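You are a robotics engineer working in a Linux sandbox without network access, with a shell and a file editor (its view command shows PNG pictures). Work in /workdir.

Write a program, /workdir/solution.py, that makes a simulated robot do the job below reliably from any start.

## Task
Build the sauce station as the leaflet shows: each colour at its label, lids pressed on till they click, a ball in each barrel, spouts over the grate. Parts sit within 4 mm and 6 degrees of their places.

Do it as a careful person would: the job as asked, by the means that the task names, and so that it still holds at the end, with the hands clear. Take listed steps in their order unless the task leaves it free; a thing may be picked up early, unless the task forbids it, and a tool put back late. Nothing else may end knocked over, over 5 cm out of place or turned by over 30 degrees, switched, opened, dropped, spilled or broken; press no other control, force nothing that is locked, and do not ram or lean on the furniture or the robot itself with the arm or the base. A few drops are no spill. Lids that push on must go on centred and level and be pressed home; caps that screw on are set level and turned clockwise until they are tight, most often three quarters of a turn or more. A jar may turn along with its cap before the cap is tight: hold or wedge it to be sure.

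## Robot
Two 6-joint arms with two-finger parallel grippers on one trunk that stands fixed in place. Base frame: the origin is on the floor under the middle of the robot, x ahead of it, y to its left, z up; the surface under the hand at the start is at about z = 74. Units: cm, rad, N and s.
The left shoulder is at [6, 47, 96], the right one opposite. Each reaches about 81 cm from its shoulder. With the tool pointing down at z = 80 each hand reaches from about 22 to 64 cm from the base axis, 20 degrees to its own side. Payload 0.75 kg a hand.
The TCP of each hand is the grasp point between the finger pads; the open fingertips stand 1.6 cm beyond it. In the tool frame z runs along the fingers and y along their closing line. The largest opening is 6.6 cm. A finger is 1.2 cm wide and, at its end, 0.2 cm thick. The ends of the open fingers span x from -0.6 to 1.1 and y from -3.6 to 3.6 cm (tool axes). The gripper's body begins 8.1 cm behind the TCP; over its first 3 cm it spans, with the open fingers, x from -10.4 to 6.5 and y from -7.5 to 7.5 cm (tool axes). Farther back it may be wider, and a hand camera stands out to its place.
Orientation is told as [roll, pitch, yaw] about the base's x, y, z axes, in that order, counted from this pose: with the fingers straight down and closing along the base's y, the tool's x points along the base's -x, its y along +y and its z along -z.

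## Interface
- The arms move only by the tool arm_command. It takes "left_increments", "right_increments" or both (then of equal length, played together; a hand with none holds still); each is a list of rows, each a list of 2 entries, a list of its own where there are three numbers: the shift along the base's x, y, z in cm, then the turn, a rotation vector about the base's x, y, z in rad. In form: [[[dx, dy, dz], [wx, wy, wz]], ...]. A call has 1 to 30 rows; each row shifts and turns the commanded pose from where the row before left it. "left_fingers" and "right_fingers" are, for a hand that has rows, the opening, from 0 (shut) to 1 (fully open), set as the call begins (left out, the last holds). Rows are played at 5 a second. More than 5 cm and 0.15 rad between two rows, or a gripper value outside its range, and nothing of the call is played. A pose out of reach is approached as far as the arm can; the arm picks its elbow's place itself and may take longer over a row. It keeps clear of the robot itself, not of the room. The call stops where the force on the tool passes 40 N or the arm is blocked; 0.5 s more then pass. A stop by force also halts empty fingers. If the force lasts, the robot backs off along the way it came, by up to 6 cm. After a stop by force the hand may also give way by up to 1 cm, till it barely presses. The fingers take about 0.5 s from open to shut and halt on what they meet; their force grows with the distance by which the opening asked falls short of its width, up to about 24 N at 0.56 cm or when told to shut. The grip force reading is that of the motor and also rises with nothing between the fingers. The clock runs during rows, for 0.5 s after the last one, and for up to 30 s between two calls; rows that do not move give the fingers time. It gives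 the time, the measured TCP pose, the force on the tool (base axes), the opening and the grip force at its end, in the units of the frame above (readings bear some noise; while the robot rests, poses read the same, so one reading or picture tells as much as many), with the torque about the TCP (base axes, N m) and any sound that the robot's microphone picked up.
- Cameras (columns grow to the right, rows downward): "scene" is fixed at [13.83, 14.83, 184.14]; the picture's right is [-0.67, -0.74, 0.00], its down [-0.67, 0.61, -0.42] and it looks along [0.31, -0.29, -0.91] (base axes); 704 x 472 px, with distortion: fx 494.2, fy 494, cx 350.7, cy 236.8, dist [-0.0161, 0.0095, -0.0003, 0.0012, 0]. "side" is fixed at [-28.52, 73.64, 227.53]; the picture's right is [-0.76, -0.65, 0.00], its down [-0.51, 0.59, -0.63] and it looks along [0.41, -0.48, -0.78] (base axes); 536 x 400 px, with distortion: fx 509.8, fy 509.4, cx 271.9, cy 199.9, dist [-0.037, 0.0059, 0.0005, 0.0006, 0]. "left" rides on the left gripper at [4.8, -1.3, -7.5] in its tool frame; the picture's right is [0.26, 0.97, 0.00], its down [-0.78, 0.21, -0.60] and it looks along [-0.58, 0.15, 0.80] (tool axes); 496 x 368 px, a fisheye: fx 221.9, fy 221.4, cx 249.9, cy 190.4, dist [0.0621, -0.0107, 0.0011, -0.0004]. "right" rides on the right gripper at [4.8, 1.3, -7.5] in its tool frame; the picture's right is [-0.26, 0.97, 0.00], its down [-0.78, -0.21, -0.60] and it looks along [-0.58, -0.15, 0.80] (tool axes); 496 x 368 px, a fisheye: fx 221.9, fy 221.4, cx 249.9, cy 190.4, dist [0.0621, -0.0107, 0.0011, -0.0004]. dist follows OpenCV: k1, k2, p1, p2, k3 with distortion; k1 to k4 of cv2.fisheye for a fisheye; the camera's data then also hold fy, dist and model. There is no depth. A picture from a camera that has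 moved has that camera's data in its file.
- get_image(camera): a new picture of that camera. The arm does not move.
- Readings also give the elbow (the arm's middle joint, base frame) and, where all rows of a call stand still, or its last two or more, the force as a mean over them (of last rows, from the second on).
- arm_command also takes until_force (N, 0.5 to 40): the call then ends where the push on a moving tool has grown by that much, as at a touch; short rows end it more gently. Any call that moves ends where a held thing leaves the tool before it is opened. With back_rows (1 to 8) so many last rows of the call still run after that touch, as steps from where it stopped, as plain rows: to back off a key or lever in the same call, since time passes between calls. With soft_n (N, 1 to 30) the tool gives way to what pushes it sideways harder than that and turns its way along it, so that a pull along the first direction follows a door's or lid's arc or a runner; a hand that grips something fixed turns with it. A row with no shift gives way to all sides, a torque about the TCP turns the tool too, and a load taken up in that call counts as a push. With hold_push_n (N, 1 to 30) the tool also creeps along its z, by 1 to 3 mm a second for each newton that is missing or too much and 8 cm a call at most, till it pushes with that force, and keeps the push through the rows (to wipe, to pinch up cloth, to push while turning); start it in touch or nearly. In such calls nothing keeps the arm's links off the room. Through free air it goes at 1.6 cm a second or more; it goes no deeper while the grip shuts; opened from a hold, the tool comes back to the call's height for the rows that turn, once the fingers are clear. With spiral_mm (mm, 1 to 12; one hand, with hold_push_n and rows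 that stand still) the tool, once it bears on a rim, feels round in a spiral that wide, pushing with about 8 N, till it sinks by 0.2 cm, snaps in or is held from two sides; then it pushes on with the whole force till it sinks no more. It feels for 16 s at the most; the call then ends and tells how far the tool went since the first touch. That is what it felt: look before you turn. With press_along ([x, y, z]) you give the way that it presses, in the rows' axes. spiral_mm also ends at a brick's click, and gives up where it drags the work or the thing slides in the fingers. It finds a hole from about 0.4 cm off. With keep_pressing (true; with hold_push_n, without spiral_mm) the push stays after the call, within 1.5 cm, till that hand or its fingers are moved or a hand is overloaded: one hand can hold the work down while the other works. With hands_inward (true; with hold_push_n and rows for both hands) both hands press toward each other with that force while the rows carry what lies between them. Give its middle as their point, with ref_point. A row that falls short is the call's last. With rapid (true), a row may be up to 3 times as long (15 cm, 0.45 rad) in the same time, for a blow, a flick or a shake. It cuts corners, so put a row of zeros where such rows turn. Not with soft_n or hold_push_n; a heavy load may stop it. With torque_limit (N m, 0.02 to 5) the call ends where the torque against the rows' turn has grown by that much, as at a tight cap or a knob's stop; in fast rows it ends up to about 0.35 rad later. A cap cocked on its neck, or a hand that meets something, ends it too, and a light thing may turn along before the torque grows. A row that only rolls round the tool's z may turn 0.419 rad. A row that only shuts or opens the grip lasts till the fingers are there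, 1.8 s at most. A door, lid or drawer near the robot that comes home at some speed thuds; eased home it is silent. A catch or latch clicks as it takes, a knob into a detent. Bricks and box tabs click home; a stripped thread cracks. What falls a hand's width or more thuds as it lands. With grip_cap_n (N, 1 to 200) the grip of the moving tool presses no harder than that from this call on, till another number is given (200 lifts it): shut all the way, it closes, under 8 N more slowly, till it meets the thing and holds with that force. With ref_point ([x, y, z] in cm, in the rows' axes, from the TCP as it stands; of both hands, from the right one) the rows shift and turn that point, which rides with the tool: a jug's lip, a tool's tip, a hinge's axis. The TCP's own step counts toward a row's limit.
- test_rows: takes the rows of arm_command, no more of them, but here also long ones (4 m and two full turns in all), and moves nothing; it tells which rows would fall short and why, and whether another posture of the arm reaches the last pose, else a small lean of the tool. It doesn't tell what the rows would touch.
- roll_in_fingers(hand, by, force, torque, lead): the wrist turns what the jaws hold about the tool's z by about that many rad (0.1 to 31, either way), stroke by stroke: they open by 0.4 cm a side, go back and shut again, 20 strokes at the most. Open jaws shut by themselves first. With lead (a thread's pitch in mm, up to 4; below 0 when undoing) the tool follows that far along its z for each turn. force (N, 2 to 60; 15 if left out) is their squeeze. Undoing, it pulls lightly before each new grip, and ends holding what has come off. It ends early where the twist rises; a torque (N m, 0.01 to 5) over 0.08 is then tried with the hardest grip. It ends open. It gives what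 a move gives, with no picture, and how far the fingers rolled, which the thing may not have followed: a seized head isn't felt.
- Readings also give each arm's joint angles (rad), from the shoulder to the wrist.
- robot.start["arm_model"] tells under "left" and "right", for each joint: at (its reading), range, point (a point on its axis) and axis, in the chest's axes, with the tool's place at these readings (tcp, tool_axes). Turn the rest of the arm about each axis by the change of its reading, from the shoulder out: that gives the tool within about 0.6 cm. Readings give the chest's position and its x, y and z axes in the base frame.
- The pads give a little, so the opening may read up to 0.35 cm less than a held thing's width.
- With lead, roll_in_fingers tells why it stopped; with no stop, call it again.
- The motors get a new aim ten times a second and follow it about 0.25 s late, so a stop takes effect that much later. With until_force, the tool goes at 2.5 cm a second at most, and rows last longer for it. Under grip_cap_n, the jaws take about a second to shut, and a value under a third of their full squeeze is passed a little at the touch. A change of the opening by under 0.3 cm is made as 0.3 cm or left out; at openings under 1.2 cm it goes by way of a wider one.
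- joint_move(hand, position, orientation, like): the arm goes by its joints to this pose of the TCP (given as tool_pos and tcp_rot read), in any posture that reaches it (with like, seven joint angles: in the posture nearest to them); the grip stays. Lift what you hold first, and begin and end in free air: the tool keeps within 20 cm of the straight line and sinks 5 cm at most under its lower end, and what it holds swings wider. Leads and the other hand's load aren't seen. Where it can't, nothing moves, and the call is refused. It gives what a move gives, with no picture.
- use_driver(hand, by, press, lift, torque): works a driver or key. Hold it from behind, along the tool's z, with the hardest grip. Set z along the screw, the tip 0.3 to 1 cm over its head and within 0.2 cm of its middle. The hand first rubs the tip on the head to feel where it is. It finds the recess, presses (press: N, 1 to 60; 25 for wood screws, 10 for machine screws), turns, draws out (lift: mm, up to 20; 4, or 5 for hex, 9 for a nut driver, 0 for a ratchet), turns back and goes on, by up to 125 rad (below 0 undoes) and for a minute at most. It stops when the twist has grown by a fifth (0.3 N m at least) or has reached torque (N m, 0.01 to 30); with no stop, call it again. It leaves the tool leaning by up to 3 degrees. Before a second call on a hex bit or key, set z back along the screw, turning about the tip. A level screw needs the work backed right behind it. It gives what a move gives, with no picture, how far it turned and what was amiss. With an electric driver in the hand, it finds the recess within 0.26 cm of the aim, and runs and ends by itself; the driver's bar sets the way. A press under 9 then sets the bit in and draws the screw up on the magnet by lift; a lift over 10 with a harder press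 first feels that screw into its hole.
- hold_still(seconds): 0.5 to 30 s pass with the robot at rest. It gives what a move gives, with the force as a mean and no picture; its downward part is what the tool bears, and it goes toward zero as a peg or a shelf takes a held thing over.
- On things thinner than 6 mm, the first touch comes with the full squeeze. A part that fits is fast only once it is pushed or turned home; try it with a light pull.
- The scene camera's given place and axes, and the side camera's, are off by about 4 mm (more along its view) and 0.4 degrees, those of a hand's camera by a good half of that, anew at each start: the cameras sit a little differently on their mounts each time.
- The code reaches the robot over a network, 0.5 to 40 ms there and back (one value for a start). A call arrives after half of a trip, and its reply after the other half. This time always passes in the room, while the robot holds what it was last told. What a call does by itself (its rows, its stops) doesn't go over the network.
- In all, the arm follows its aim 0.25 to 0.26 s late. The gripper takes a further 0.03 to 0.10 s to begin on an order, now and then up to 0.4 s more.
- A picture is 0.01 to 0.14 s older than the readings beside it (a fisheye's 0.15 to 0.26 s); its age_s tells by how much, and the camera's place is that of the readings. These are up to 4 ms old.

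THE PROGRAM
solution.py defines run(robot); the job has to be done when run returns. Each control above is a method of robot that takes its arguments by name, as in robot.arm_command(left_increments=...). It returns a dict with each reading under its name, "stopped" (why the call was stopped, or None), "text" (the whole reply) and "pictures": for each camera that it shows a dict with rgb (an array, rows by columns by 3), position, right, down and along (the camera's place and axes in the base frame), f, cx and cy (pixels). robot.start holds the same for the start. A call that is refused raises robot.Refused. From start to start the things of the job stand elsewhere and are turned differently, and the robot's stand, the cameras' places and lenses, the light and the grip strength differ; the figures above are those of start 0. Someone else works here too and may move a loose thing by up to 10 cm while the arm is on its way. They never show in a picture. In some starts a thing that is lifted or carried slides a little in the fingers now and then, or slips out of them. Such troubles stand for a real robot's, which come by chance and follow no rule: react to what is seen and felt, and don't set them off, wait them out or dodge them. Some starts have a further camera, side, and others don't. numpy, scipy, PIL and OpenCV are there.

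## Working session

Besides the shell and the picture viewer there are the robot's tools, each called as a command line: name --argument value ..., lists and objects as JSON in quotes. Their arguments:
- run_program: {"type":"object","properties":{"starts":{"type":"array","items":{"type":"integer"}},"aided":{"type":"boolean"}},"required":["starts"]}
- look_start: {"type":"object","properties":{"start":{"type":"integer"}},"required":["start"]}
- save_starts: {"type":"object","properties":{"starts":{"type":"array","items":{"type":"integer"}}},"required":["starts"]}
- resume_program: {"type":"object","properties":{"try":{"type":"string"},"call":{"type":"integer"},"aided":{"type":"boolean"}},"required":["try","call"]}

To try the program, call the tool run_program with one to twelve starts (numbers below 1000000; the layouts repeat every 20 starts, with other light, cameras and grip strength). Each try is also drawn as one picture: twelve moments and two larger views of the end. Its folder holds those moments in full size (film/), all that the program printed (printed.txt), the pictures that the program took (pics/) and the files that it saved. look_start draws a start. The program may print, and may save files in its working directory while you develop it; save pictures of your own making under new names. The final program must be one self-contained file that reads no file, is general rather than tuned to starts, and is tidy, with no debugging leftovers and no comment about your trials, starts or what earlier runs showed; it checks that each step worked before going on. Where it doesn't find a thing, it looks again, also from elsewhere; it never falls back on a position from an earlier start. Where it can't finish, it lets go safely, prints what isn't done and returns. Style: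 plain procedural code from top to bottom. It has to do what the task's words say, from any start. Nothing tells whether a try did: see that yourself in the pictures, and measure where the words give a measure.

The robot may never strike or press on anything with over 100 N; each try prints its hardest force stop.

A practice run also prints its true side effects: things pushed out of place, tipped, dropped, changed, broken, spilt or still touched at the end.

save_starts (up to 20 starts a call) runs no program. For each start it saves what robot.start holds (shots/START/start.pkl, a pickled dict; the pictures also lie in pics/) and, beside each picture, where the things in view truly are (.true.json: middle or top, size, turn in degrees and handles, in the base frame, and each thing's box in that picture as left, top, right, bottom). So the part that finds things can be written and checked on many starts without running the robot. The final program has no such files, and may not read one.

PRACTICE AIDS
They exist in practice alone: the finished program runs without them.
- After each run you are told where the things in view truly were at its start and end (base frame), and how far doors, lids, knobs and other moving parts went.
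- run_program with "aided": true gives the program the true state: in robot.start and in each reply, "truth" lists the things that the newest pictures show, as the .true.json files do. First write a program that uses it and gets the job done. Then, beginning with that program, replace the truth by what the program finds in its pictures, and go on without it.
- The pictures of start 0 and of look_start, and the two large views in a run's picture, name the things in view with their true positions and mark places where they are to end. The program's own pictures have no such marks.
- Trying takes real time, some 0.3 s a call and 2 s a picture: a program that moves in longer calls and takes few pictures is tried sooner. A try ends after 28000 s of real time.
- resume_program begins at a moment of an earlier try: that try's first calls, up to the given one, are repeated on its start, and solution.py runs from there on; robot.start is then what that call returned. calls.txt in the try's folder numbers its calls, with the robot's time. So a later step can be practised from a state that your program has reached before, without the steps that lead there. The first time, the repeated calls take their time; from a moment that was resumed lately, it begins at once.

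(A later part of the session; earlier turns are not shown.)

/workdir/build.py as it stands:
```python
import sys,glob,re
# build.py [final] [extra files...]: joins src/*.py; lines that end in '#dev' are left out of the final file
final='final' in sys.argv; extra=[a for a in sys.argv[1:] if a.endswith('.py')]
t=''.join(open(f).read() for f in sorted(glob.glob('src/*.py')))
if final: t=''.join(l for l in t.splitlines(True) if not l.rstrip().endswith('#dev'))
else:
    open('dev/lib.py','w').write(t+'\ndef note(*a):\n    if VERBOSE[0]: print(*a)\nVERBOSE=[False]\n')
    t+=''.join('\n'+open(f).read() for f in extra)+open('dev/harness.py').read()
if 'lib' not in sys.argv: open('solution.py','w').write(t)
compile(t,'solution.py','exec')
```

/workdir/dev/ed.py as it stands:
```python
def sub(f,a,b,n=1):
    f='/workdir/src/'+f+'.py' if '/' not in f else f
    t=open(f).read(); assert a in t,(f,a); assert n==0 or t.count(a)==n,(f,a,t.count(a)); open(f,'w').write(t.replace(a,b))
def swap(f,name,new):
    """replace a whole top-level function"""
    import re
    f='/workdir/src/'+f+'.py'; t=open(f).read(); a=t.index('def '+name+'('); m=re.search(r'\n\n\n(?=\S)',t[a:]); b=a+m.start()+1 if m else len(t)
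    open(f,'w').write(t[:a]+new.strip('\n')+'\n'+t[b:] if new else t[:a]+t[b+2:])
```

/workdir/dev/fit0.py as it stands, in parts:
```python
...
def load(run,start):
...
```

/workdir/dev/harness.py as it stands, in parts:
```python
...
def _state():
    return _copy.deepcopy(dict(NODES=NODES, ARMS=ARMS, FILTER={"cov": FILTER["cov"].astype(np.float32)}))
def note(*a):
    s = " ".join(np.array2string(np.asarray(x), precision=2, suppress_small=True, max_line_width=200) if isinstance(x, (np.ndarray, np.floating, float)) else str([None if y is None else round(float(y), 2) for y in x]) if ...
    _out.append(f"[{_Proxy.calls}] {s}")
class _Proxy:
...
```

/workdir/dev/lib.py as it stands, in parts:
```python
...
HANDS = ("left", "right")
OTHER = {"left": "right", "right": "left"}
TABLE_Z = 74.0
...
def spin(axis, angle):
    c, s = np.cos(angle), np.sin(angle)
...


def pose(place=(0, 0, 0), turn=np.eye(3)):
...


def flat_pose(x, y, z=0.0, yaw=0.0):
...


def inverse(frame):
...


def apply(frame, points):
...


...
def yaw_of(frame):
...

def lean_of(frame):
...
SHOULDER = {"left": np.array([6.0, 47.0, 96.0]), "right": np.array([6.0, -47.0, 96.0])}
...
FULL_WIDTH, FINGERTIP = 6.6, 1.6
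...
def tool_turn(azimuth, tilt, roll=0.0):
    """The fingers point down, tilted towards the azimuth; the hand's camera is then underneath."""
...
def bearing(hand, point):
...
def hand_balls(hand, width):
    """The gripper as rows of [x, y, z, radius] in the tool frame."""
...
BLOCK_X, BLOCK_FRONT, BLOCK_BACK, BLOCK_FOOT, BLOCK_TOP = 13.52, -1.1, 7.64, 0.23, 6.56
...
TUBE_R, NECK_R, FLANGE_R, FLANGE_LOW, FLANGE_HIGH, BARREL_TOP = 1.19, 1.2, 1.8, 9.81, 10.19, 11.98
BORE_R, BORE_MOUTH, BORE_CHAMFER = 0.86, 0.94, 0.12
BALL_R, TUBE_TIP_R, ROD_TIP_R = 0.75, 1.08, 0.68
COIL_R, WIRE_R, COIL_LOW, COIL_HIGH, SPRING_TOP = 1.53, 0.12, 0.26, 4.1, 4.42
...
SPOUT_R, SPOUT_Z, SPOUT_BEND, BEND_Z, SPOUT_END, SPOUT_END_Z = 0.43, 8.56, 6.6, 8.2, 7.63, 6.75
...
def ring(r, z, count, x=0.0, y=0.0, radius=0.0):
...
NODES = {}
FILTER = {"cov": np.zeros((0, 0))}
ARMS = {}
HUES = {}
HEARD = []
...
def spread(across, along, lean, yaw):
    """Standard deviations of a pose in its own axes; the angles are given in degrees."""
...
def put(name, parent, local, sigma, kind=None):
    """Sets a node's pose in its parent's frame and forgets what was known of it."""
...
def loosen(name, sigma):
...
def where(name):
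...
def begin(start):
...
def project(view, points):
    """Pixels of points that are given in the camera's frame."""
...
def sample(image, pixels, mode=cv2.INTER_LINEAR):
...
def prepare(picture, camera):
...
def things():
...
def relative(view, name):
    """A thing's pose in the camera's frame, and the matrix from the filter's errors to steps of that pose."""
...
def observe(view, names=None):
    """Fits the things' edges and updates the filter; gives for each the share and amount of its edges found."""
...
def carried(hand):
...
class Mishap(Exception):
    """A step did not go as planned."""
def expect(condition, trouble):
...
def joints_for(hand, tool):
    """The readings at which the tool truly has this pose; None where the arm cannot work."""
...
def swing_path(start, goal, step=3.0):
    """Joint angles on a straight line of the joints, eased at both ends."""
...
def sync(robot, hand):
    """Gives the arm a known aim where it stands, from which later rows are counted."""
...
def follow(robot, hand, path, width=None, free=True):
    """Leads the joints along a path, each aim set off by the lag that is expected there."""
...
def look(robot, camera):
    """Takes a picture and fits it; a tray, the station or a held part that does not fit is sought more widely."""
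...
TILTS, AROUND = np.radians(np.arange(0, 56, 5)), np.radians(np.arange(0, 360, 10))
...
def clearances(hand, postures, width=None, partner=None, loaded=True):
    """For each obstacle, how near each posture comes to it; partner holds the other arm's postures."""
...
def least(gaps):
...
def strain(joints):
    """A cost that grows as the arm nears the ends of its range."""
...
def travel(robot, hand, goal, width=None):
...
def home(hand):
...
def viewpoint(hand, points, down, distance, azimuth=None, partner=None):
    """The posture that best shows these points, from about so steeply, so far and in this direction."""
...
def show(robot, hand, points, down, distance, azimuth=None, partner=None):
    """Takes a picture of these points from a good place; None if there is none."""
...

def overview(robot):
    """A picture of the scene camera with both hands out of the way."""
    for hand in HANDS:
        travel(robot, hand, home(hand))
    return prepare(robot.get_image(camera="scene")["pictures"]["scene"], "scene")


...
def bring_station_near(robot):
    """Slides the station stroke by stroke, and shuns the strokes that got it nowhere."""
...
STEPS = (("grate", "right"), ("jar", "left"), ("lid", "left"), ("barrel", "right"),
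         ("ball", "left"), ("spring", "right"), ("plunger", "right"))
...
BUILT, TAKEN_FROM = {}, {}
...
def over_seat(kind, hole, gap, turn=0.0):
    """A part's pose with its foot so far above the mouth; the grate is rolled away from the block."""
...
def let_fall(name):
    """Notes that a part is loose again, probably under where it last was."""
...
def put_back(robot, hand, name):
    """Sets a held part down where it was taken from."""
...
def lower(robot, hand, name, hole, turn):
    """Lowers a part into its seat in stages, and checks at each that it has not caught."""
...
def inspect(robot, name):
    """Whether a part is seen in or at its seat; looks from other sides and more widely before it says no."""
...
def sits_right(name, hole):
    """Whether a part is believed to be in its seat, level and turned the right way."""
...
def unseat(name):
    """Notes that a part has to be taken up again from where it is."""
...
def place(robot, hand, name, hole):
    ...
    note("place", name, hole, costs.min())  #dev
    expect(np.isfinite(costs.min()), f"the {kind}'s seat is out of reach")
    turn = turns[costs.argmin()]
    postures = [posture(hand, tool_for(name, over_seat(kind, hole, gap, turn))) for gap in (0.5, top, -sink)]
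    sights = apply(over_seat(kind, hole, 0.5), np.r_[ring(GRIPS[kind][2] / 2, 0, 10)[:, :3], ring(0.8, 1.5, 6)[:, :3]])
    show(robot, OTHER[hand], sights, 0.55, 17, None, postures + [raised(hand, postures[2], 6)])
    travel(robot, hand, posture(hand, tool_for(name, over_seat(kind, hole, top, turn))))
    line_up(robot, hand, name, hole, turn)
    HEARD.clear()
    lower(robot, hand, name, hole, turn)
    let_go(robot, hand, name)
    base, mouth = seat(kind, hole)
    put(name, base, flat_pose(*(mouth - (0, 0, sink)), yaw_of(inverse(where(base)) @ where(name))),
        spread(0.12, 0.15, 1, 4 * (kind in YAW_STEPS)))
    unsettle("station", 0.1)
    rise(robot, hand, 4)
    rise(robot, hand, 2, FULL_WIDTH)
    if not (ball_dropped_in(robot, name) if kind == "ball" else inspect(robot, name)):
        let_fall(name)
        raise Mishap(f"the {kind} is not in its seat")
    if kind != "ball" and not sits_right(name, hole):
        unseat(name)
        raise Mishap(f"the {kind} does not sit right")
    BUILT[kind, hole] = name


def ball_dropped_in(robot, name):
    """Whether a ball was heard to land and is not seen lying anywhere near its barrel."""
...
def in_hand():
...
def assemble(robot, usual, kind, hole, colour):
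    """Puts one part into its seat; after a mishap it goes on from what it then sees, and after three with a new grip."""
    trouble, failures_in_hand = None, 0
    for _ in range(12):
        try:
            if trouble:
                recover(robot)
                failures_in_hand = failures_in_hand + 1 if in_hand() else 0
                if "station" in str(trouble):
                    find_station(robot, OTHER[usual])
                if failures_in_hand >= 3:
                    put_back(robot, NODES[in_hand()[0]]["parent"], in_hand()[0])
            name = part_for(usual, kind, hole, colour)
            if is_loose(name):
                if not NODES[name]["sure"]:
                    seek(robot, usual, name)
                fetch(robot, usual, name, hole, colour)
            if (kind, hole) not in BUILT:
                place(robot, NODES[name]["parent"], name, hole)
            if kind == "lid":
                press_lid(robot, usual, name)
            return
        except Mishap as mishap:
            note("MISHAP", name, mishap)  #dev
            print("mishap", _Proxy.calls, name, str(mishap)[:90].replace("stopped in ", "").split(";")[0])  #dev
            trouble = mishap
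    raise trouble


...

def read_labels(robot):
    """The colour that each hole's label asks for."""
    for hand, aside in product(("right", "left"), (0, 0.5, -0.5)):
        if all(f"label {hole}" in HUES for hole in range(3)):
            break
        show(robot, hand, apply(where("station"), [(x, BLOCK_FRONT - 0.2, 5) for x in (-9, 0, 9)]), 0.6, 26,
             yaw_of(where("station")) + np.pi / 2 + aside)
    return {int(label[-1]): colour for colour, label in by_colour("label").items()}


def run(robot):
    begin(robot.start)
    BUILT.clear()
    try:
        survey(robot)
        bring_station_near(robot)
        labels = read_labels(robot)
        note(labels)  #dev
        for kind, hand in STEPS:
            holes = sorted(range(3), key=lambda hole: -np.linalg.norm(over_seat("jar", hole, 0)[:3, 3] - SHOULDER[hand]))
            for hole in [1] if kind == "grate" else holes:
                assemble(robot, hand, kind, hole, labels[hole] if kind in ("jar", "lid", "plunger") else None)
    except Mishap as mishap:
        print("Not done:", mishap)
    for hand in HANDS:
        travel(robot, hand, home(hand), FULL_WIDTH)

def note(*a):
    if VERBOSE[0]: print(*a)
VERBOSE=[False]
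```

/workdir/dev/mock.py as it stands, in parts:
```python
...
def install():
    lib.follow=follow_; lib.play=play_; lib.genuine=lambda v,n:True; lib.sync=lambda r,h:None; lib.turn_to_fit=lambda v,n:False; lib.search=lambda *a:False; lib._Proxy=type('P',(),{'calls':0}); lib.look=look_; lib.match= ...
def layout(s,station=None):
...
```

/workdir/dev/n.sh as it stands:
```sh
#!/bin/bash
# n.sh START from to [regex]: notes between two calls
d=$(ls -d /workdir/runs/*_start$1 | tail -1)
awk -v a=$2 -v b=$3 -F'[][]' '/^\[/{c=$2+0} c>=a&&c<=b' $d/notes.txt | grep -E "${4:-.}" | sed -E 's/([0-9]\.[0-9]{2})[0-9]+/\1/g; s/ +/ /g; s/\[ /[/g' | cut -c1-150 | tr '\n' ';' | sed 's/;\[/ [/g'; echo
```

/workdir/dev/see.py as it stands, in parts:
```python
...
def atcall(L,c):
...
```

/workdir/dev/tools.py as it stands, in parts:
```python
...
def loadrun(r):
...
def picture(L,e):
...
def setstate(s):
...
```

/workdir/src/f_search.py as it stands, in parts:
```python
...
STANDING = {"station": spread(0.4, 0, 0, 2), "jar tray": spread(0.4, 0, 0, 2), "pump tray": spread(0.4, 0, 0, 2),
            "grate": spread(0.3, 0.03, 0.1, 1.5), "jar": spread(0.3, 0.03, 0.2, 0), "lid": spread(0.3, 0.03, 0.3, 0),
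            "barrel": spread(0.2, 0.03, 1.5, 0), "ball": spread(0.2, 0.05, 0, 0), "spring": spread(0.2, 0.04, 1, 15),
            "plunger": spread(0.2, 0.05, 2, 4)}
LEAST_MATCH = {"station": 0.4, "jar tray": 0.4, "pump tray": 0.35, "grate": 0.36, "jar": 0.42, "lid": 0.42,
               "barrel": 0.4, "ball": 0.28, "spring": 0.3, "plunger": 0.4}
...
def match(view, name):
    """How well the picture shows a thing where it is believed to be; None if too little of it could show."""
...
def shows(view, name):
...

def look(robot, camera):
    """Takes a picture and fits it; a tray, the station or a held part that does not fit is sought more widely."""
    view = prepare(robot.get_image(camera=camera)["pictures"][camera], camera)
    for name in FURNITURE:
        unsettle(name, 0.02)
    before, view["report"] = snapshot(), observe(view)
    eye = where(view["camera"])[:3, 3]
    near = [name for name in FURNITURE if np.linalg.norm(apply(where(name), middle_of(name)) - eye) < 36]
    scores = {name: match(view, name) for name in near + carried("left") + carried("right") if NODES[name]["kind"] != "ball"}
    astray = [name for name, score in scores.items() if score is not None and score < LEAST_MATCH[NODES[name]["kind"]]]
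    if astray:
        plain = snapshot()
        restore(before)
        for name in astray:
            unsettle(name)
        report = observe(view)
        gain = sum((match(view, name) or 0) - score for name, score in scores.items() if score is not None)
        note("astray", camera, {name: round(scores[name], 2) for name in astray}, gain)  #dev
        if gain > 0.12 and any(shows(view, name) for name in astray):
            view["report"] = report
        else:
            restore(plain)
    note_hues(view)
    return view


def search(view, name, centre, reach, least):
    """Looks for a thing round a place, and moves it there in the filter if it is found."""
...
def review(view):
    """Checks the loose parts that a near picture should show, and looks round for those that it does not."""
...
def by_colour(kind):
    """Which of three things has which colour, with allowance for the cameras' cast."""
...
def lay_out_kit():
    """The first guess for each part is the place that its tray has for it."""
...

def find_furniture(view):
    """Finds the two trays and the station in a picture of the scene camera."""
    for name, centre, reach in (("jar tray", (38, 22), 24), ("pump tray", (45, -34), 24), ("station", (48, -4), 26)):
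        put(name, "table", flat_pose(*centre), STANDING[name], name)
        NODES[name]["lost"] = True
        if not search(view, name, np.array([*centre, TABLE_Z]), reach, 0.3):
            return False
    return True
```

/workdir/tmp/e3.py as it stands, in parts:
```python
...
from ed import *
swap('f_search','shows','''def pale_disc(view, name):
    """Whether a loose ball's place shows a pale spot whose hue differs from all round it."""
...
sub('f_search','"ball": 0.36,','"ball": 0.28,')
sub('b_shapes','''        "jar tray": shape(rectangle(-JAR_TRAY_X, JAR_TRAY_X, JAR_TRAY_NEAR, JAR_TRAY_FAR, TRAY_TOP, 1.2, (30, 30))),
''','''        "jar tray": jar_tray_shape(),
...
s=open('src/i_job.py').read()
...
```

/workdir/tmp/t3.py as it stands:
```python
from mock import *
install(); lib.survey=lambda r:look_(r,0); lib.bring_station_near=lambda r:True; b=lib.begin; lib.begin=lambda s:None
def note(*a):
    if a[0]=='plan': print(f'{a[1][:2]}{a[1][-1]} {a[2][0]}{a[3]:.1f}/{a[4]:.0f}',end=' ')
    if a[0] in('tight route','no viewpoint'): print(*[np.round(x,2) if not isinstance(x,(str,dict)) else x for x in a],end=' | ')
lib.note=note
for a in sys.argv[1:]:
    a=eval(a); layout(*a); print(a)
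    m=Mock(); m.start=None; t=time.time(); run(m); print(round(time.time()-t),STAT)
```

```bash
cd /workdir; ls dev; cat dev/tools.py | head -60; cat runs/012_start83/solution.py | sed -n '/^def run(robot)/,/development only/p' | tail -25; cat dev/see.py
```

```text
ba.py
ba2.py
base0.py
calls.py
crop.py
dims.py
ed.py
fit0.py
geo.py
harness.py
heard.py
kin.py
lib.py
mock.py
mont.py
moves.py
n.sh
see.py
slips.py
t9.py
tools.py
x_noise.py
x_slide.py
x_survey.py
import sys,pickle,json,glob,copy,time,os
sys.path.insert(0,'/workdir/dev')
import numpy as np, cv2
import lib
from lib import *
np.set_printoptions(precision=2,suppress=True,linewidth=220)
def rundir(r):
    return r if os.path.isdir(str(r)) else sorted(glob.glob(f'/workdir/runs/*_start{r}'))[-1]
def loadrun(r):
    d=rundir(r); L=pickle.load(open(d+'/log.pkl','rb')); L['dir']=d
    st=dict(L['start']); st['pictures']={}
    for c in('left','right','scene'):
        p=json.load(open(f'{d}/pics/000_{c}.json')); p['rgb']=cv2.imread(f'{d}/pics/000_{c}.png')[...,::-1].copy(); st['pictures'][c]=p
    fs=sorted((f for f in glob.glob(d+'/pics/*.png') if '/000_' not in f),key=lambda f:int(os.path.basename(f).split('_')[0])); gs=[e for e in L['log'] if e['name']=='get_image']
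    for e,f in zip(gs[::-1],fs[::-1]): e['file']=f
    L['start']=st; return L
def picture(L,e):
    c=e['args']['camera']; p=dict(e['reply']['pictures'][c]); p['rgb']=cv2.imread(e['file'])[...,::-1].copy(); return prepare(p,c)
def getstate(): return copy.deepcopy(dict(NODES=NODES,ARMS=ARMS,FILTER=FILTER))
def setstate(s):
    s=copy.deepcopy(s)
    for k,d in(('NODES',NODES),('ARMS',ARMS),('FILTER',FILTER)): d.clear(); d.update(s[k])
    FILTER['cov']=FILTER['cov'].astype(float)
def draw(view,names=None,s=2,crop=None,text=''):
    im=cv2.resize((255*(view['rgb'][...,::-1]/255.)**.7).astype(np.uint8),None,fx=s,fy=s,interpolation=cv2.INTER_CUBIC)
    own=NODES[view['camera']]['parent']; names=list(names or things())+([own] if own and ARMS[own]['width']>6.54 and not carried(own) else [])
    for n,e in visible_edges(view,names).items():
        px,nr,w,_=edge_rows(view,relative(view,n)[0],*e[:2]); off,wo=edge_offsets(view,px,nr,.7)
        for u,o,k in zip(px,off,wo): cv2.circle(im,tuple(np.round(((u+.5)*s-.5)*16).astype(int)),13,(0,255,0) if k>.1 and abs(o)<1.1 else (255,0,255),-1,cv2.LINE_AA,4)
    if crop is not None:
        c=(project(view,apply(inverse(where(view['camera'])),crop[0]))*s).astype(int); h=crop[1]; im=cv2.copyMakeBorder(im,2000,2000,2000,2000,0)[2000+c[1]-h:2000+c[1]+h,2000+c[0]-h:2000+c[0]+h]
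    im=(im[::-1,::-1] if own else im).copy(); cv2.putText(im,text,(4,16),0,.55,(0,255,255),1); return im
def sheet(ims,cols,out='/workdir/tmp/a.png'):
    ims=[cv2.resize(i,ims[0].shape[1::-1]) for i in ims]
    while len(ims)%cols: ims.append(ims[0]*0)
    cv2.imwrite(out,np.vstack([np.hstack(ims[i:i+cols]) for i in range(0,len(ims),cols)]))
def from_truth(T,sg=0.03):
    g=lambda n:sorted([t for t in T if n in t['name']],key=lambda t:-t['centre'][1])
    t=g('station')[0]; put('station','table',flat_pose(*t['centre'][:2],0,np.radians(t['yaw'])),spread(sg,0,0,.3),'station')
    for kind,n in(('jar tray','ball'),('pump tray','barrel')):
        b=np.array([t['centre'] for t in g(n)]); v=b[2]-b[0]
        if n=='barrel' and np.linalg.norm(b[0]+b[2]-2*b[1])>.5: b[2]=2*b[1]-b[0]; v=b[2]-b[0]
        put(kind,'table',flat_pose(*b.mean(0)[:2],0,np.arctan2(v[1],v[0])),spread(sg,0,0,.3),kind)
    def add(name,kind,tray,c,z,yaw,s): put(name,tray,inverse(where(tray))@flat_pose(c[0],c[1],z,np.radians(yaw)),s,kind)
    for i in range(3):
        add(f'jar {i}','jar','jar tray',g('jar')[i]['centre'],74.4,0,spread(.05,0,0,0))
        add(f'ball {i}','ball','jar tray',g('ball')[i]['centre'],75.22-lib.BALL_R,0,spread(.05,.05,0,0))
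        put(f'lid {i}','jar tray',flat_pose((i-1)*8.4,9.5,.4),spread(1,0,0,0),'lid')
        add(f'barrel {i}','barrel','pump tray',g('barrel')[i]['centre'],74.4,0,spread(.08,0,1,0))
        add(f'spring {i}','spring','pump tray',g('spring')[i]['centre'],74.4,g('spring')[i]['yaw'],spread(.05,0,0,1))
        t=g('plunger')[i]; put(f'plunger {i}','pump tray',flat_pose((i-1)*6.6,13.7,.4),spread(.15,.05,2,3),'plunger')
    put('grate','pump tray',flat_pose(13.9,3,.4,np.pi/2),spread(.6,0,0,2),'grate')
def replay(L,each=None,truth=True):
    begin(L['start']); first=True
    for e in L['log']:
        if e['name']!='get_image':
            old={h:ARMS[h]['joints'] for h in HANDS}; take_readings(e['reply'])
            for h in HANDS:
                d=40*np.linalg.norm(ARMS[h]['joints']-old[h])
                if d>.05: renew_slack(h,d)
    follow(robot, h, swing_path(arm["joints"], P))
    rng = np.random.default_rng(1); base = arm["aim"].copy(); base[1] = P[1] - 0.034
    def out(tag, q0, a0): note(tag, "daim", 1e3 * (arm["aim"] - a0), "dq", 1e3 * (arm["joints"] - q0), "lag", 1e3 * (arm["joints"] - arm["aim"]))
    steps = [base + s * np.array([6, 0, 14, 8, 8, 8]) * 1e-3 for s in (1, -1) * 6]
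    for tag in ("jump", "row1", "row6", "tiny", "shoulder", "shoulder6", "shoulderjump"):
        jump(robot, h, base)
        for k, aim in enumerate(steps):
            q0, a0 = arm["joints"], arm["aim"]
            if tag.startswith("shoulder"): aim = aim + np.array([0, 0.025, 0, 0, 0, 0]) * (-1) ** k
            if tag == "tiny": aim = base + k * np.array([1, 0, 2, 1, 1, 1]) * 1e-3
            if tag.endswith("jump"): jump(robot, h, aim)
            else: play(robot, h, np.linspace(arm["aim"], aim, 7 if tag[-1] == "6" else 2)[1:])
            out(tag, q0, a0)


# ================================================================ development only
def run(robot):
    np.set_printoptions(precision=2, suppress=True, linewidth=200)
    try:
        _main(_Proxy(robot))
    except Exception:
        _out.append(_tb.format_exc()); print(_tb.format_exc()[-600:])
    _pickle.dump(dict(log=LOG, start={k: v for k, v in robot.start.items() if k != "pictures"}, end=_state()), open("log.pkl", "wb"))
    open("notes.txt", "w").write("\n".join(_out) + "\n")
    print("calls", _Proxy.calls, "real", round(_time.time() - _T0), "cpu", round(_time.process_time()))
from tools import *
# see.py RUN cols size item...   item = call[:thing[:half cm[:z]]][+]   (+ draws the fitted edges)
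def atcall(L,c):
    return [e for e in L['log'] if e['name']=='get_image' and e['call']>=c][0]
def tile(L,item,size):
    over=item.endswith('+'); p=item.rstrip('+').split(':'); e=atcall(L,int(p[0])); setstate(e['state']); v=picture(L,e)
    if over: v['report']=observe(v)
    own=NODES[v['camera']]['parent']; c=np.array([v['cx'],v['cy']]); h=184
    if len(p)>1:
        n=p[1].replace('_',' '); pt=apply(where(n),(0,0,float(p[3])) if len(p)>3 else middle_of(NODES[n]['kind'])); loc=apply(inverse(where(v['camera'])),pt)
        c=project(v,loc); h=v['f']*(float(p[2]) if len(p)>2 else 6)/np.linalg.norm(loc)
    s=size/2/h; M=np.array([[s,0,size/2-s*c[0]],[0,s,size/2-s*c[1]]])
    im=cv2.warpAffine((255*(v['rgb'][...,::-1]/255.)**.75).astype(np.uint8),M,(size,size),flags=cv2.INTER_CUBIC)
    if over:
        for n,ed in visible_edges(v,things()).items():
            px,nr,w,_=edge_rows(v,relative(v,n)[0],*ed[:2]); off,wo=edge_offsets(v,px,nr,.7)
            for u,o,k in zip(px@M[:,:2].T+M[:,2],off,wo): cv2.circle(im,tuple(np.round(u*16).astype(int).tolist()),16,(0,255,0) if k>.1 and abs(o)<1.1 else (255,0,255),-1,cv2.LINE_AA,4)
    im=(im[::-1,::-1] if own else im).copy(); cv2.putText(im,f"{e['call']} {v['camera'][:1]}",(4,16),0,.55,(0,255,255),1); return im
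if __name__=='__main__':
    Ls={}; run_=sys.argv[1]; ims=[]
    for it in sys.argv[4:]:
        if it[0]=='@': run_=it[1:]; continue
        if run_ not in Ls: Ls[run_]=loadrun(run_)
        ims.append(tile(Ls[run_],it,int(sys.argv[3])))
    sheet(ims,int(sys.argv[2]))
```

```bash
cd /workdir; python - <<'EOF'
import sys; sys.path.insert(0,'dev')
from ed import *
sub('/workdir/dev/harness.py','dict(NODES=NODES, ARMS=ARMS, FILTER={"cov": FILTER["cov"].astype(np.float32)})','dict(NODES=NODES, ARMS=ARMS, FILTER={"cov": FILTER["cov"].astype(np.float32)}, BUILT=BUILT, TAKEN_FROM=TAKEN_FROM, HUES={k: [np.median(v, 0)] for k, v in HUES.items()})')
sub('/workdir/dev/harness.py','def note(*a):','''def _resume(robot, folder, call):
    """State as it was before the picture `call`; resume with that call's number."""
    st = [e for e in _pickle.load(open(f"/workdir/runs/{folder}/log.pkl", "rb"))["log"] if e["call"] == call][0]["state"]
    for k, v in st.items(): globals()[k].clear(); globals()[k].update(v)
    FILTER["cov"] = FILTER["cov"].astype(float); _Proxy.calls = call
def note(*a):''')
sub('g_plan','def overview(robot):','''def overhead(hand, point):
    """The posture that has the hand's camera straight over a point, with that point well inside its picture."""
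    mount, options = NODES[hand + " camera"]["pose"], []
    for tilt, roll, height in product(TILTS, np.radians(np.arange(-150, 151, 15)), (11, 14)):
        turn = tool_turn(bearing(hand, point), tilt) @ spin(2, roll)
        joints, askew = joints_for(hand, pose(point + (0, 0, height) - turn @ mount[:3, 3], turn)), np.pi - lean_of(turn @ mount[:3, :3])
        if joints is not None and askew < 0.68:
            options.append((strain(joints) + 3 * askew ** 2 + 0.2 * roll ** 2 + 0.2 * height, joints))
    gaps = least(clearances(hand, [joints for _, joints in options], FULL_WIDTH)) if options else []
    return min((option for option, gap in zip(options, gaps) if gap > 1.2), key=lambda option: option[0], default=(0, None))[1]


def overview(robot):''')
EOF
cat > dev/x_bore.py <<'EOF'
def run(robot):
    _resume(robot, "013_start115", 516)
    for hand in HANDS:
        travel(robot, OTHER[hand], home(OTHER[hand]), FULL_WIDTH)
        for i in range(3):
            name = f"barrel {i}"
            joints = overhead(hand, apply(where(name), (0, 0, BARREL_TOP)))
            print(hand, name, where(name)[:3, 3], joints)
            if joints is not None:
                travel(robot, hand, joints, FULL_WIDTH)
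                view = look(robot, hand)
                print(_Proxy.calls, apply(inverse(where(name)), where(hand + " camera")[:3, 3]))
EOF
python build.py dev/x_bore.py
```

```text
(no output)
```

resume_program --try "013_start115" --call 516

```text
start 115: the program ran to its end; ended at 956 s after 17 calls; force stops 0; side effects: none; picture: runs/014_start115/film.png
truly, at the start (base frame, cm): sauce station middle [50.1, -3.6, 77.3], turned 161.0 degrees; brown sauce jar middle [57.6, 17.4, 79.4], turned -86.0 degrees; pump barrel middle [43.9, -25.6, 80.4], turned -92.0 degrees; valve ball middle [37.5, 31.5, 75.2], turned -86.0 degrees; pump spring middle [36.4, -25.9, 76.6], turned -92.0 degrees; brown plunger middle [54.0, -39.2, 79.1], turned -92.0 degrees; yellow sauce jar middle [56.3, 34.7, 79.4], turned -86.0 degrees; pump barrel middle [43.6, -32.2, 80.4], turned -92.0 degrees; valve ball middle [38.0, 24.6, 75.2], turned -86.0 degrees; pump spring middle [36.1, -32.2, 76.6], turned -92.0 degrees; yellow plunger middle [54.5, -26.0, 79.1], turned -92.0 degrees; red sauce jar middle [56.9, 26.0, 79.4], turned -86.0 degrees; pump barrel middle [43.4, -38.8, 80.4], turned -92.0 degrees; valve ball middle [38.5, 17.6, 75.2], turned -86.0 degrees; pump spring middle [35.9, -38.6, 76.6], turned -92.0 degrees; red plunger middle [54.2, -32.6, 79.1], turned -92.0 degrees
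truly, at the end (base frame, cm): sauce station middle [39.5, -4.2, 77.3], turned -84.0 degrees; brown sauce jar middle [41.9, 4.7, 80.2], turned -112.0 degrees; pump barrel middle [42.6, -3.8, 82.4], turned -73.0 degrees; valve ball middle [37.4, 31.6, 75.2], turned -86.0 degrees; pump spring middle [36.3, -25.4, 76.6], turned -92.0 degrees; brown plunger middle [53.9, -38.8, 79.0], turned -93.0 degrees; yellow sauce jar middle [42.7, -3.9, 80.2], turned -124.0 degrees; pump barrel middle [41.8, 4.8, 82.4], turned -84.0 degrees; valve ball middle [42.6, -3.8, 78.4], turned -108.0 degrees; pump spring middle [36.1, -31.8, 76.6], turned -92.0 degrees; yellow plunger middle [54.4, -25.6, 79.0], turned -92.0 degrees; red sauce jar middle [43.6, -12.4, 80.2], turned -73.0 degrees; pump barrel middle [43.6, -12.3, 82.4], turned -62.0 degrees; valve ball middle [43.6, -12.3, 78.4], turned -112.0 degrees; pump spring middle [35.8, -38.1, 76.6], turned -92.0 degrees; red plunger middle [54.2, -32.0, 79.0], turned -95.0 degrees
left barrel 0 [43.01 -3.35 76.37] [-0.87  0.79  0.88 -0.07  1.12 -2.02]
519 [ 0.19 -0.15 22.88]
left barrel 1 [42.17  5.3  76.36] [-0.78  0.49  1.4  -0.07  0.89 -2.  ]
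521 [ 0.15  0.07 23.01]
left barrel 2 [ 44.11 -11.81  76.38] [-0.95  0.93  0.73 -0.11  0.51 -2.27]
523 [ 0.02  0.02 26.16]
right barrel 0 [43.   -3.35 76.37] [ 0.8   0.57  1.28 -0.01  0.99  1.97]
528 [ 0.04  0.09 22.97]
right barrel 1 [42.16  5.29 76.37] [ 0.92  0.81  0.86 -0.03  1.17  2.27]
530 [ 0.03  0.07 22.87]
right barrel 2 [ 44.1  -11.8   76.39] [ 0.69  0.79  0.82 -0.04  1.57  0.42]
533 [ 0.14  0.08 23.78]
calls 533 real 489 cpu 5
```

```bash
cd /workdir; ls runs/014_start115/pics | head -20; sed -i 's/for k in(.NODES.,NODES),(.ARMS.,ARMS),(.FILTER.,FILTER)): d.clear/&/' dev/tools.py; ./py dev/see.py 115 3 260 519:barrel_0:2:12 521:barrel_1:2:12 523:barrel_2:2:12 528:barrel_0:2:12 530:barrel_1:2:12 533:barrel_2:2:12
```

```text
569_right.json
569_right.png
572_left.json
572_left.png
574_left.json
574_left.png
576_left.json
576_left.png
582_right.json
582_right.png
584_right.json
584_right.png
587_right.json
587_right.pngTraceback (most recent call last):
  File "/workdir/dev/see.py", line 23, in <module>
    if run_ not in Ls: Ls[run_]=loadrun(run_)
                                ~~~~~~~^^^^^^
  File "/workdir/dev/tools.py", line 13, in loadrun
    p=json.load(open(f'{d}/pics/000_{c}.json')); p['rgb']=cv2.imread(f'{d}/pics/000_{c}.png')[...,::-1].copy(); st['pictures'][c]=p
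                ~~~~^^^^^^^^^^^^^^^^^^^^^^^^^^
FileNotFoundError: [Errno 2] No such file or directory: '/workdir/runs/014_start115/pics/000_left.json'
```

View /workdir/tmp/a.png

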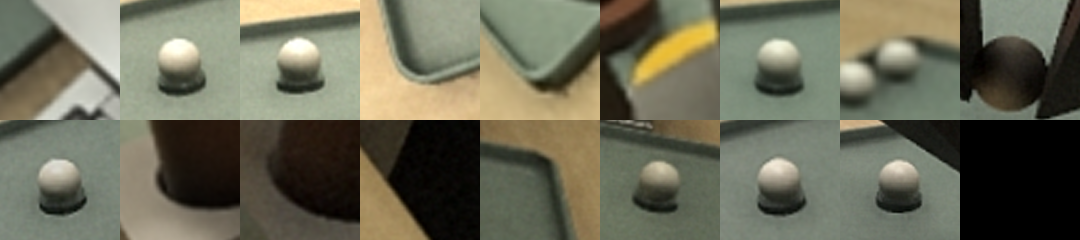

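```bash
cd /workdir; python - <<'EOF'
import sys; sys.path.insert(0,'dev')
from ed import *
sub('/workdir/dev/tools.py',"for c in('left','right','scene'):","for c in('left','right','scene') if os.path.exists(d+'/pics/000_left.json') else ():")
sub('/workdir/dev/tools.py',"d.clear(); d.update(s[k])\n","d.clear(); d.update(s[k])\n    for k in('BUILT','TAKEN_FROM','HUES'): getattr(lib,k).clear(); getattr(lib,k).update(s.get(k,{}))\n")
EOF
./py dev/see.py 115 3 260 519:barrel_0:2:12 521:barrel_1:2:12 523:barrel_2:2:12 528:barrel_0:2:12 530:barrel_1:2:12 533:barrel_2:2:12
```

```text
(no output)
```

View /workdir/tmp/a.png

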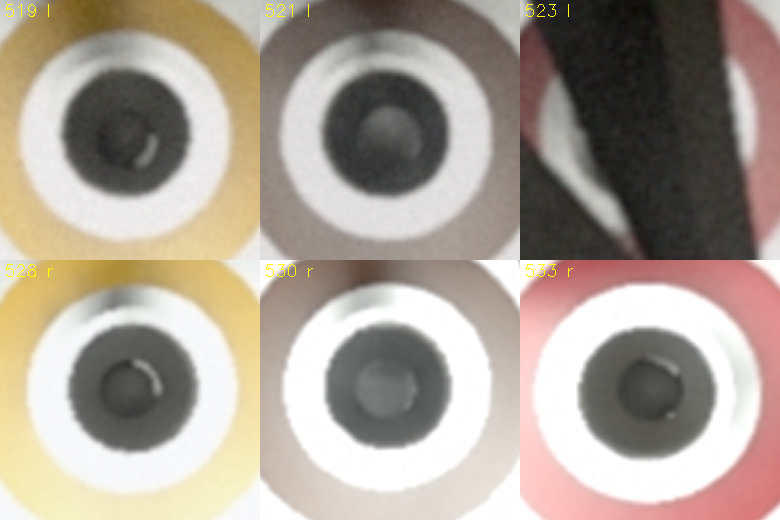

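```bash
cd /workdir; cat > tmp/t20.py <<'EOF'
from see import *
L=loadrun(sys.argv[1])
for c,n in eval(sys.argv[2]):
    e=atcall(L,c); setstate(e['state']); v=picture(L,e); observe(v); name=f'barrel {n}'
    f=relative(v,name)[0]; g=cv2.GaussianBlur(v['rgb'].astype(np.float32).mean(2),(0,0),.5)
    print(c,np.array([np.median(sample(g,project(v,apply(f,ring(r,2.0,24)[:,:3]))[None])) for r in np.arange(0.05,1.5,.1)]).round(0))
EOF
./py tmp/t20.py 115 "((519,0),(528,0),(533,2),(521,1),(530,1))"
```

```text
519 [43. 38. 35. 35. 33. 34. 34. 32. 35. 40. 41. 42. 44. 45. 46.]
528 [58. 56. 54. 51. 48. 45. 43. 42. 49. 57. 59. 60. 62. 64. 66.]
533 [56. 53. 51. 47. 45. 43. 42. 43. 51. 59. 63. 65. 66. 67. 70.]
521 [59. 58. 56. 56. 57. 58. 59. 57. 47. 38. 34. 34. 35. 37. 37.]
530 [88. 89. 88. 87. 87. 87. 88. 86. 77. 68. 65. 66. 68. 70. 73.]
```

```bash
cd /workdir; cat > tmp/e2.py <<'EOF'
import sys; sys.path.insert(0,'dev')
from ed import *
swap('g_plan','overhead','''
def overhead(hand, point):
    """The posture that has the hand's camera straight over a point and a free sight of it; None if there is none."""
    mount, options = NODES[hand + " camera"]["pose"], []
    balls = hand_balls(hand, FULL_WIDTH)
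    ahead = balls[balls[:, 2] > mount[2, 3] + 1]
    for tilt, roll, height in product(TILTS, np.radians(np.arange(-150, 151, 15)), (11, 14)):
        turn = tool_turn(bearing(hand, point), tilt) @ spin(2, roll)
        joints, askew = joints_for(hand, pose(point + (0, 0, height) - turn @ mount[:3, 3], turn)), np.pi - lean_of(turn @ mount[:3, :3])
        if joints is not None and askew < 0.68 and (np.hypot(*turn[:2] @ (ahead[:, :3] - mount[:3, 3]).T) > ahead[:, 3] + 0.7).all():
            options.append((strain(joints) + 3 * askew ** 2 + 0.2 * roll ** 2 + 0.2 * height, joints))
    gaps = least(clearances(hand, [joints for _, joints in options], FULL_WIDTH)) if options else []
    return min((option for option, gap in zip(options, gaps) if gap > 1.2), key=lambda option: option[0], default=(0, None))[1]
''')
sub('g_plan','''    return prepare(robot.get_image(camera="scene")["pictures"]["scene"], "scene")''','''    return photograph(robot, "scene")''')
sub('f_search','''    view = prepare(robot.get_image(camera=camera)["pictures"][camera], camera)
''','''    view = photograph(robot, camera)
''')
sub('f_search','def look(robot, camera):','''def photograph(robot, camera):
    return prepare(robot.get_image(camera=camera)["pictures"][camera], camera)


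def look(robot, camera):''')
swap('f_search','find_furniture','')
sub('b_shapes','BALL_R, TUBE_TIP_R, ROD_TIP_R = 0.75, 1.08, 0.68','BALL_R, BALL_SEAT, TUBE_TIP_R, ROD_TIP_R = 0.75, 2.0, 1.08, 0.68')
swap('i_job','ball_dropped_in','''
def ball_inside(robot, name, hole):
    """Looks down a barrel for this ball: the bare floor is lighter than the wall, a ball on it is darker."""
    barrel = BUILT["barrel", hole]
    for hand in HANDS:
        travel(robot, OTHER[hand], home(OTHER[hand]))
        joints = overhead(hand, apply(where(barrel), (0, 0, BARREL_TOP)))
        if joints is not None:
            travel(robot, hand, joints, FULL_WIDTH)
            view = look(robot, hand)
            floor, side = (np.median(sample(view["image"], project(view, apply(relative(view, barrel)[0], ring(r, BALL_SEAT, 24)[:, :3]))[None]))
                           for r in (0.55, 1.15))
            note("bore", hand, match(view, barrel), floor, side, (floor ** 2 - 2048) / (side ** 2 - 2048), " ".join(HEARD))  #dev
            if shows(view, barrel) and floor < side:
                put(name, barrel, flat_pose(0, 0, BALL_SEAT - BALL_R), np.zeros(6))
                NODES[name]["lost"], BUILT["ball", hole] = True, name
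                return True
    return False
''')
sub('i_job','''    if not (ball_dropped_in(robot, name) if kind == "ball" else inspect(robot, name)):
        let_fall(name)
        raise Mishap(f"the {kind} is not in its seat")
    if kind != "ball" and not sits_right(name, hole):
        unseat(name)
        raise Mishap(f"the {kind} does not sit right")
    BUILT[kind, hole] = name
''','''    confirm(robot, name, hole)


def confirm(robot, name, hole):
    """Counts a part as built in if it is seen to sit right, and as loose if not."""
    kind = NODES[name]["kind"]
    BUILT.pop((kind, hole), None)
    if not (ball_inside(robot, name, hole) if kind == "ball" else inspect(robot, name)):
        let_fall(name)
        raise Mishap(f"the {kind} is not in its seat")
    if kind != "ball" and not sits_right(name, hole):
        unseat(name)
        raise Mishap(f"the {kind} does not sit right")
    BUILT[kind, hole] = name
''')
sub('i_job','''    HEARD.clear()
    lower(robot''','''    HEARD.clear()
    lower(robot''')
sub('i_job','''    trouble, failures_in_hand = None, 0
''','''    name, trouble, failures_in_hand = None, None, 0
''')
sub('i_job','''in_hand()[0])
            name = part_for''','''in_hand()[0])
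                if kind == "ball" and name in TAKEN_FROM and not in_hand() and ball_inside(robot, name, hole):
                    return
            name = part_for''')
swap('i_job','survey','''
def find_furniture(robot):
    """Finds the jar tray on the left, the pump tray on the right and the station between them."""
    areas = {"jar tray": (38, 22, TABLE_Z), "pump tray": (45, -34, TABLE_Z), "station": (48, -4, TABLE_Z)}
    for name, centre in areas.items():
        put(name, "table", flat_pose(*centre[:2]), STANDING[name], name)
        NODES[name]["lost"] = True
    view = photograph(robot, "scene")
    for name, centre in areas.items():
        search(view, name, np.array(centre), 25, 0.3)
    if things():
        observe(view)
    for name, hand, down in product(areas, HANDS, (1.1, 0.8)):
        joints = viewpoint(hand, np.array([areas[name]]), down, 44) if NODES[name]["lost"] else None
        if joints is not None:
            travel(robot, hand, joints)
            search(photograph(robot, hand), name, np.array(areas[name]), 30, LEAST_MATCH[name])
            travel(robot, hand, home(hand))
    for name in areas:
        expect(name in things(), f"the {name} cannot be found")


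def survey(robot):
    """Finds the trays, the station and the parts."""
    for hand in HANDS:
        sync(robot, hand)
        follow(robot, hand, swing_path(ARMS[hand]["joints"], home(hand)), FULL_WIDTH)
    find_furniture(robot)
    lay_out_kit()
    for hand, tray, middle in (("left", "jar tray", (0, 10, 3)), ("right", "pump tray", (3, 3, 5))):
        target = apply(where(tray), [middle])
        for down, aside in ((1.1, 0), (0.8, 0.5 if hand == "left" else -0.5)):
            view = show(robot, hand, target, down, 32, bearing(hand, target[0]) + aside)
            if view:
                review(view)
        travel(robot, hand, home(hand))
''')
swap('i_job','read_labels','''
def read_labels(robot):
    """The colour that each hole's label asks for."""
    for hand, aside in product(("right", "left"), (0, 0.5, -0.5)):
        if all(f"label {hole}" in HUES for hole in range(3)):
            break
        show(robot, hand, apply(where("station"), [(x, BLOCK_FRONT - 0.2, 5) for x in (-9, 0, 9)]), 0.6, 26,
             yaw_of(where("station")) + np.pi / 2 + aside)
    expect(sum(f"label {hole}" in HUES for hole in range(3)) >= 2, "the labels cannot be read")
    return {int(label[-1]): colour for colour, label in by_colour("label").items()}


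def holes_for(kind, hand):
    """The holes in the order in which a hand does them, the farthest first."""
    if kind == "grate":
        return [1]
    return sorted(range(3), key=lambda hole: -np.linalg.norm(over_seat("jar", hole, 0)[:3, 3] - SHOULDER[hand]))


def check_spouts(robot, labels):
    """Looks at the plungers once more, as a hand at one may have brushed another, and sets right any that has turned."""
    for hole in holes_for("plunger", "right") * 2:
        name = BUILT["plunger", hole]
        loosen(name, spread(0.02, 0.05, 0.2, 3))
        NODES[name]["sure"] = False
        show(robot, "right", apply(where(name), [(0, y, SPOUT_Z) for y in (0, -3, -6)]), 1.0, 20)
        try:
            confirm(robot, name, hole)
        except Mishap as mishap:
            print("mishap", _Proxy.calls, name, mishap)  #dev
            assemble(robot, "right", "plunger", hole, labels[hole])


def withdraw(robot):
    """Sets down whatever is still held and takes both hands clear."""
    for name in in_hand():
        with suppress(Mishap):
            put_back(robot, NODES[name]["parent"], name)
    for hand in HANDS * 2:
        with suppress(Mishap):
            travel(robot, hand, home(hand), None if carried(hand) else FULL_WIDTH)
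''')
swap('i_job','run','''
def run(robot):
    begin(robot.start)
    BUILT.clear()
    TAKEN_FROM.clear()
    to_do = [kind for kind, _ in STEPS]
    try:
        survey(robot)
        bring_station_near(robot)
        labels = read_labels(robot)
        note(labels)  #dev
        for kind, hand in STEPS:
            for hole in holes_for(kind, hand):
                assemble(robot, hand, kind, hole, labels[hole] if kind in ("jar", "lid", "plunger") else None)
            if kind == "plunger":
                check_spouts(robot, labels)
            to_do.remove(kind)
        print("The sauce station is built.")
    except (Mishap, robot.Refused) as trouble:
        print(f"Stopped because {trouble}. Steps not done: {', '.join(to_do)}.")
    withdraw(robot)
''')
EOF
python tmp/e2.py; python build.py; sed -i 's/lib.genuine=/lib.ball_inside=lambda r,n,h:(overhead("left",apply(where(BUILT["barrel",h]),(0,0,12))) is not None or print("NO OVERHEAD") or 1) and NODES[n].update(lost=True) is None; lib.genuine=/' dev/mock.py; ./py tmp/t3.py "(3,(45,-3,-6))" "(1,)" "(13,(39.5,-10.1,-6))" "(15,(39.5,-4.2,-84))"; tail -30 src/f_search.py | tail -8
```

```text
(3, (45, -3, -6))
gre r11.8/5 tight route right -0.18 [2.42 1.64] {} | ja2 l3.4/35 ja1 l3.2/20 ja0 l3.0/25 li2 l7.0/35 li1 l6.3/15 li0 l6.6/10 ba0 r4.3/40 ba1 r3.7/25 ba2 r3.3/15 ba0 l4.2/0 ba1 l3.8/0 ba2 l3.4/0 sp0 r2.3/35 sp1 r2.1/20 sp2 r1.8/5 pl2 r7.4/45 pl1 r4.4/30 pl0 r3.8/20 The sauce station is built.
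28 {'pics': 237, 'rows': 2348}
(1,)
gre r11.6/5 ja2 l4.5/50 ja1 l3.4/30 ja0 l3.0/20 li2 l8.1/45 li1 l7.1/25 li0 l6.6/10 ba0 r4.2/35 ba1 r3.4/20 ba2 r3.1/5 ba2 l4.6/0 NO OVERHEAD
ba1 l4.1/0 ba0 l3.6/0 sp0 r2.3/30 sp1 r2.1/15 sp2 r1.7/0 pl0 r6.3/55 pl1 r4.6/25 pl2 r3.7/15 tight route right -2.4 [3.87 3.04] {'left': 0.4} | The sauce station is built.
31 {'pics': 237, 'rows': 2665}
(13, (39.5, -10.1, -6))
gre r11.8/5 ja2 l3.7/40 ja1 l3.1/25 ja0 l3.0/20 li2 l7.2/40 li1 l6.8/20 li0 l6.4/10 ba2 r3.3/15 ba1 r3.1/5 ba0 r3.0/0 ba1 l4.3/0 ba2 l4.0/0 ba0 l3.6/0 sp0 r2.4/10 sp2 r1.8/0 sp1 r1.8/0 pl2 r4.4/20 pl1 r4.1/15 pl0 r3.7/15 The sauce station is built.
32 {'pics': 237, 'rows': 2419}
(15, (39.5, -4.2, -84))
gre r11.6/5 ja2 l3.8/45 tight route left -1.25 [3.84 3.83] {} | ja1 l3.2/20 ja0 l3.0/20 li2 l7.3/40 li1 l6.7/20 li0 l6.5/10 ba0 r3.9/30 ba1 r3.3/15 ba2 r3.0/0 ba0 l4.4/0 ba1 l3.9/0 ba2 l3.4/0 sp0 r2.1/25 sp1 r1.7/5 sp2 r1.6/5 pl0 r5.5/45 pl1 r4.3/15 pl2 r3.7/15 tight route right -2.83 [3.14 7.94] {'left': -0.1} | tight route right -0.02 [5.24 3.73] {} | tight route right -0.02 [3.73 7.94] {} | tight route right -0.02 [5.24 3.73] {} | The sauce station is built.
46 {'pics': 237, 'rows': 2475}
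        for kind, tray, x, y, lift in (
                ("ball", "jar tray", side * SEAT_PITCH, 0, 0.07), ("lid", "jar tray", side * 8.7, 8.8, 0), ("jar", "jar tray", side * 8.7, 19, 0),
                ("spring", "pump tray", 0.3 + side * 6.4, -7.5, 0), ("barrel", "pump tray", side * SOCKET_PITCH, 0, 0),
                ("plunger", "pump tray", side * SOCKET_PITCH, ROD_SOCKET_Y, 0)):
            put(f"{kind} {i}", tray, flat_pose(x, y, TRAY_FLOOR + lift), STANDING[kind], kind)
    put("grate", "pump tray", flat_pose(13.9, 3, TRAY_FLOOR, np.pi / 2), STANDING["grate"], "grate")
```

```bash
cd /workdir; grep -h "tight route" runs/013*/notes.txt | cut -c1-150 | awk '{print}' | sort -k5,5n | head -20; grep -c "no viewpoint" runs/013*/notes.txt; dev/n.sh 109 735 760 'align|lowered|MISH|placed'; dev/n.sh 102 185 210 'align|lowered|MISH|placed'
```

```text
[163] tight route right -0.4 [2.03 1.71] {}
[159] tight route right -0.24 [3.56 1.67] {}
[218] tight route right -0.2 [3.61 1.02] {}
[594] tight route right -0.08 [8.43 2.51] {}
runs/013_start102/notes.txt:0
runs/013_start103/notes.txt:0
runs/013_start107/notes.txt:0
runs/013_start109/notes.txt:0
runs/013_start113/notes.txt:0
runs/013_start115/notes.txt:54
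[736] align [0.24 -0. 3.72] [-0.17 0.53 0.57] [0.63, 0.61] [0.65, None] [743] align [0.04 -0.12 0.27] [-0.07 0.15 0.11] [0.54, 0.6] [0.65, None] [747] align [0.02 -0. -0.04] [-0.03 -0.06 0.43] [0.53, 0.59] [0.66, None] [749] lowered 1.2 [0.02 0.02 -0.17] 0.38 0.47 [751] lowered 4.97 [0.04 0.06 0.59] 0.2 0.45 [751] MISHAP plunger 1 the plunger does not go in [758] align [0.03 0.01 3.78] [0.09 -0.08 0.17] [0.62, 0.58] [0.64, None];
[185] align [-0.25 0.12 1.07] [-0.98 -0.35 0.3 ] [0.62, 0.64] [None, 0.69] [192] align [0.03 0.05 0.23] [-0.6 -0.12 -0.17] [0.62, 0.6] [None, 0.7] [194] lowered 1.2 [-0.3 -0.32 0.09] 2.82 0.72 [196] lowered 5.36 [-0.35 -0.51 0.37] 1.98 0.79 [196] MISHAP jar 1 the jar does not go in [203] align [0.31 0.52 1.94] [-2.73 2.24 -0.08] [0.65, 0.65] [None, 0.68];
```

```bash
cd /workdir; python - <<'EOF'
import sys; sys.path.insert(0,'dev')
from ed import *
sub('i_job','''    for hole in holes_for("plunger", "right") * 2:
        name = BUILT["plunger", hole]
''','''    for hole in holes_for("plunger", "right"):
        name = BUILT["plunger", hole]
        travel(robot, "left", home("left"))
''')
sub('g_plan','product(TILTS, np.radians(np.arange(-150, 151, 15)), (11, 14))','product(1.2 * TILTS, np.radians(np.arange(-150, 151, 15)), (11, 14))')
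EOF
python build.py
```

```text
(no output)
```

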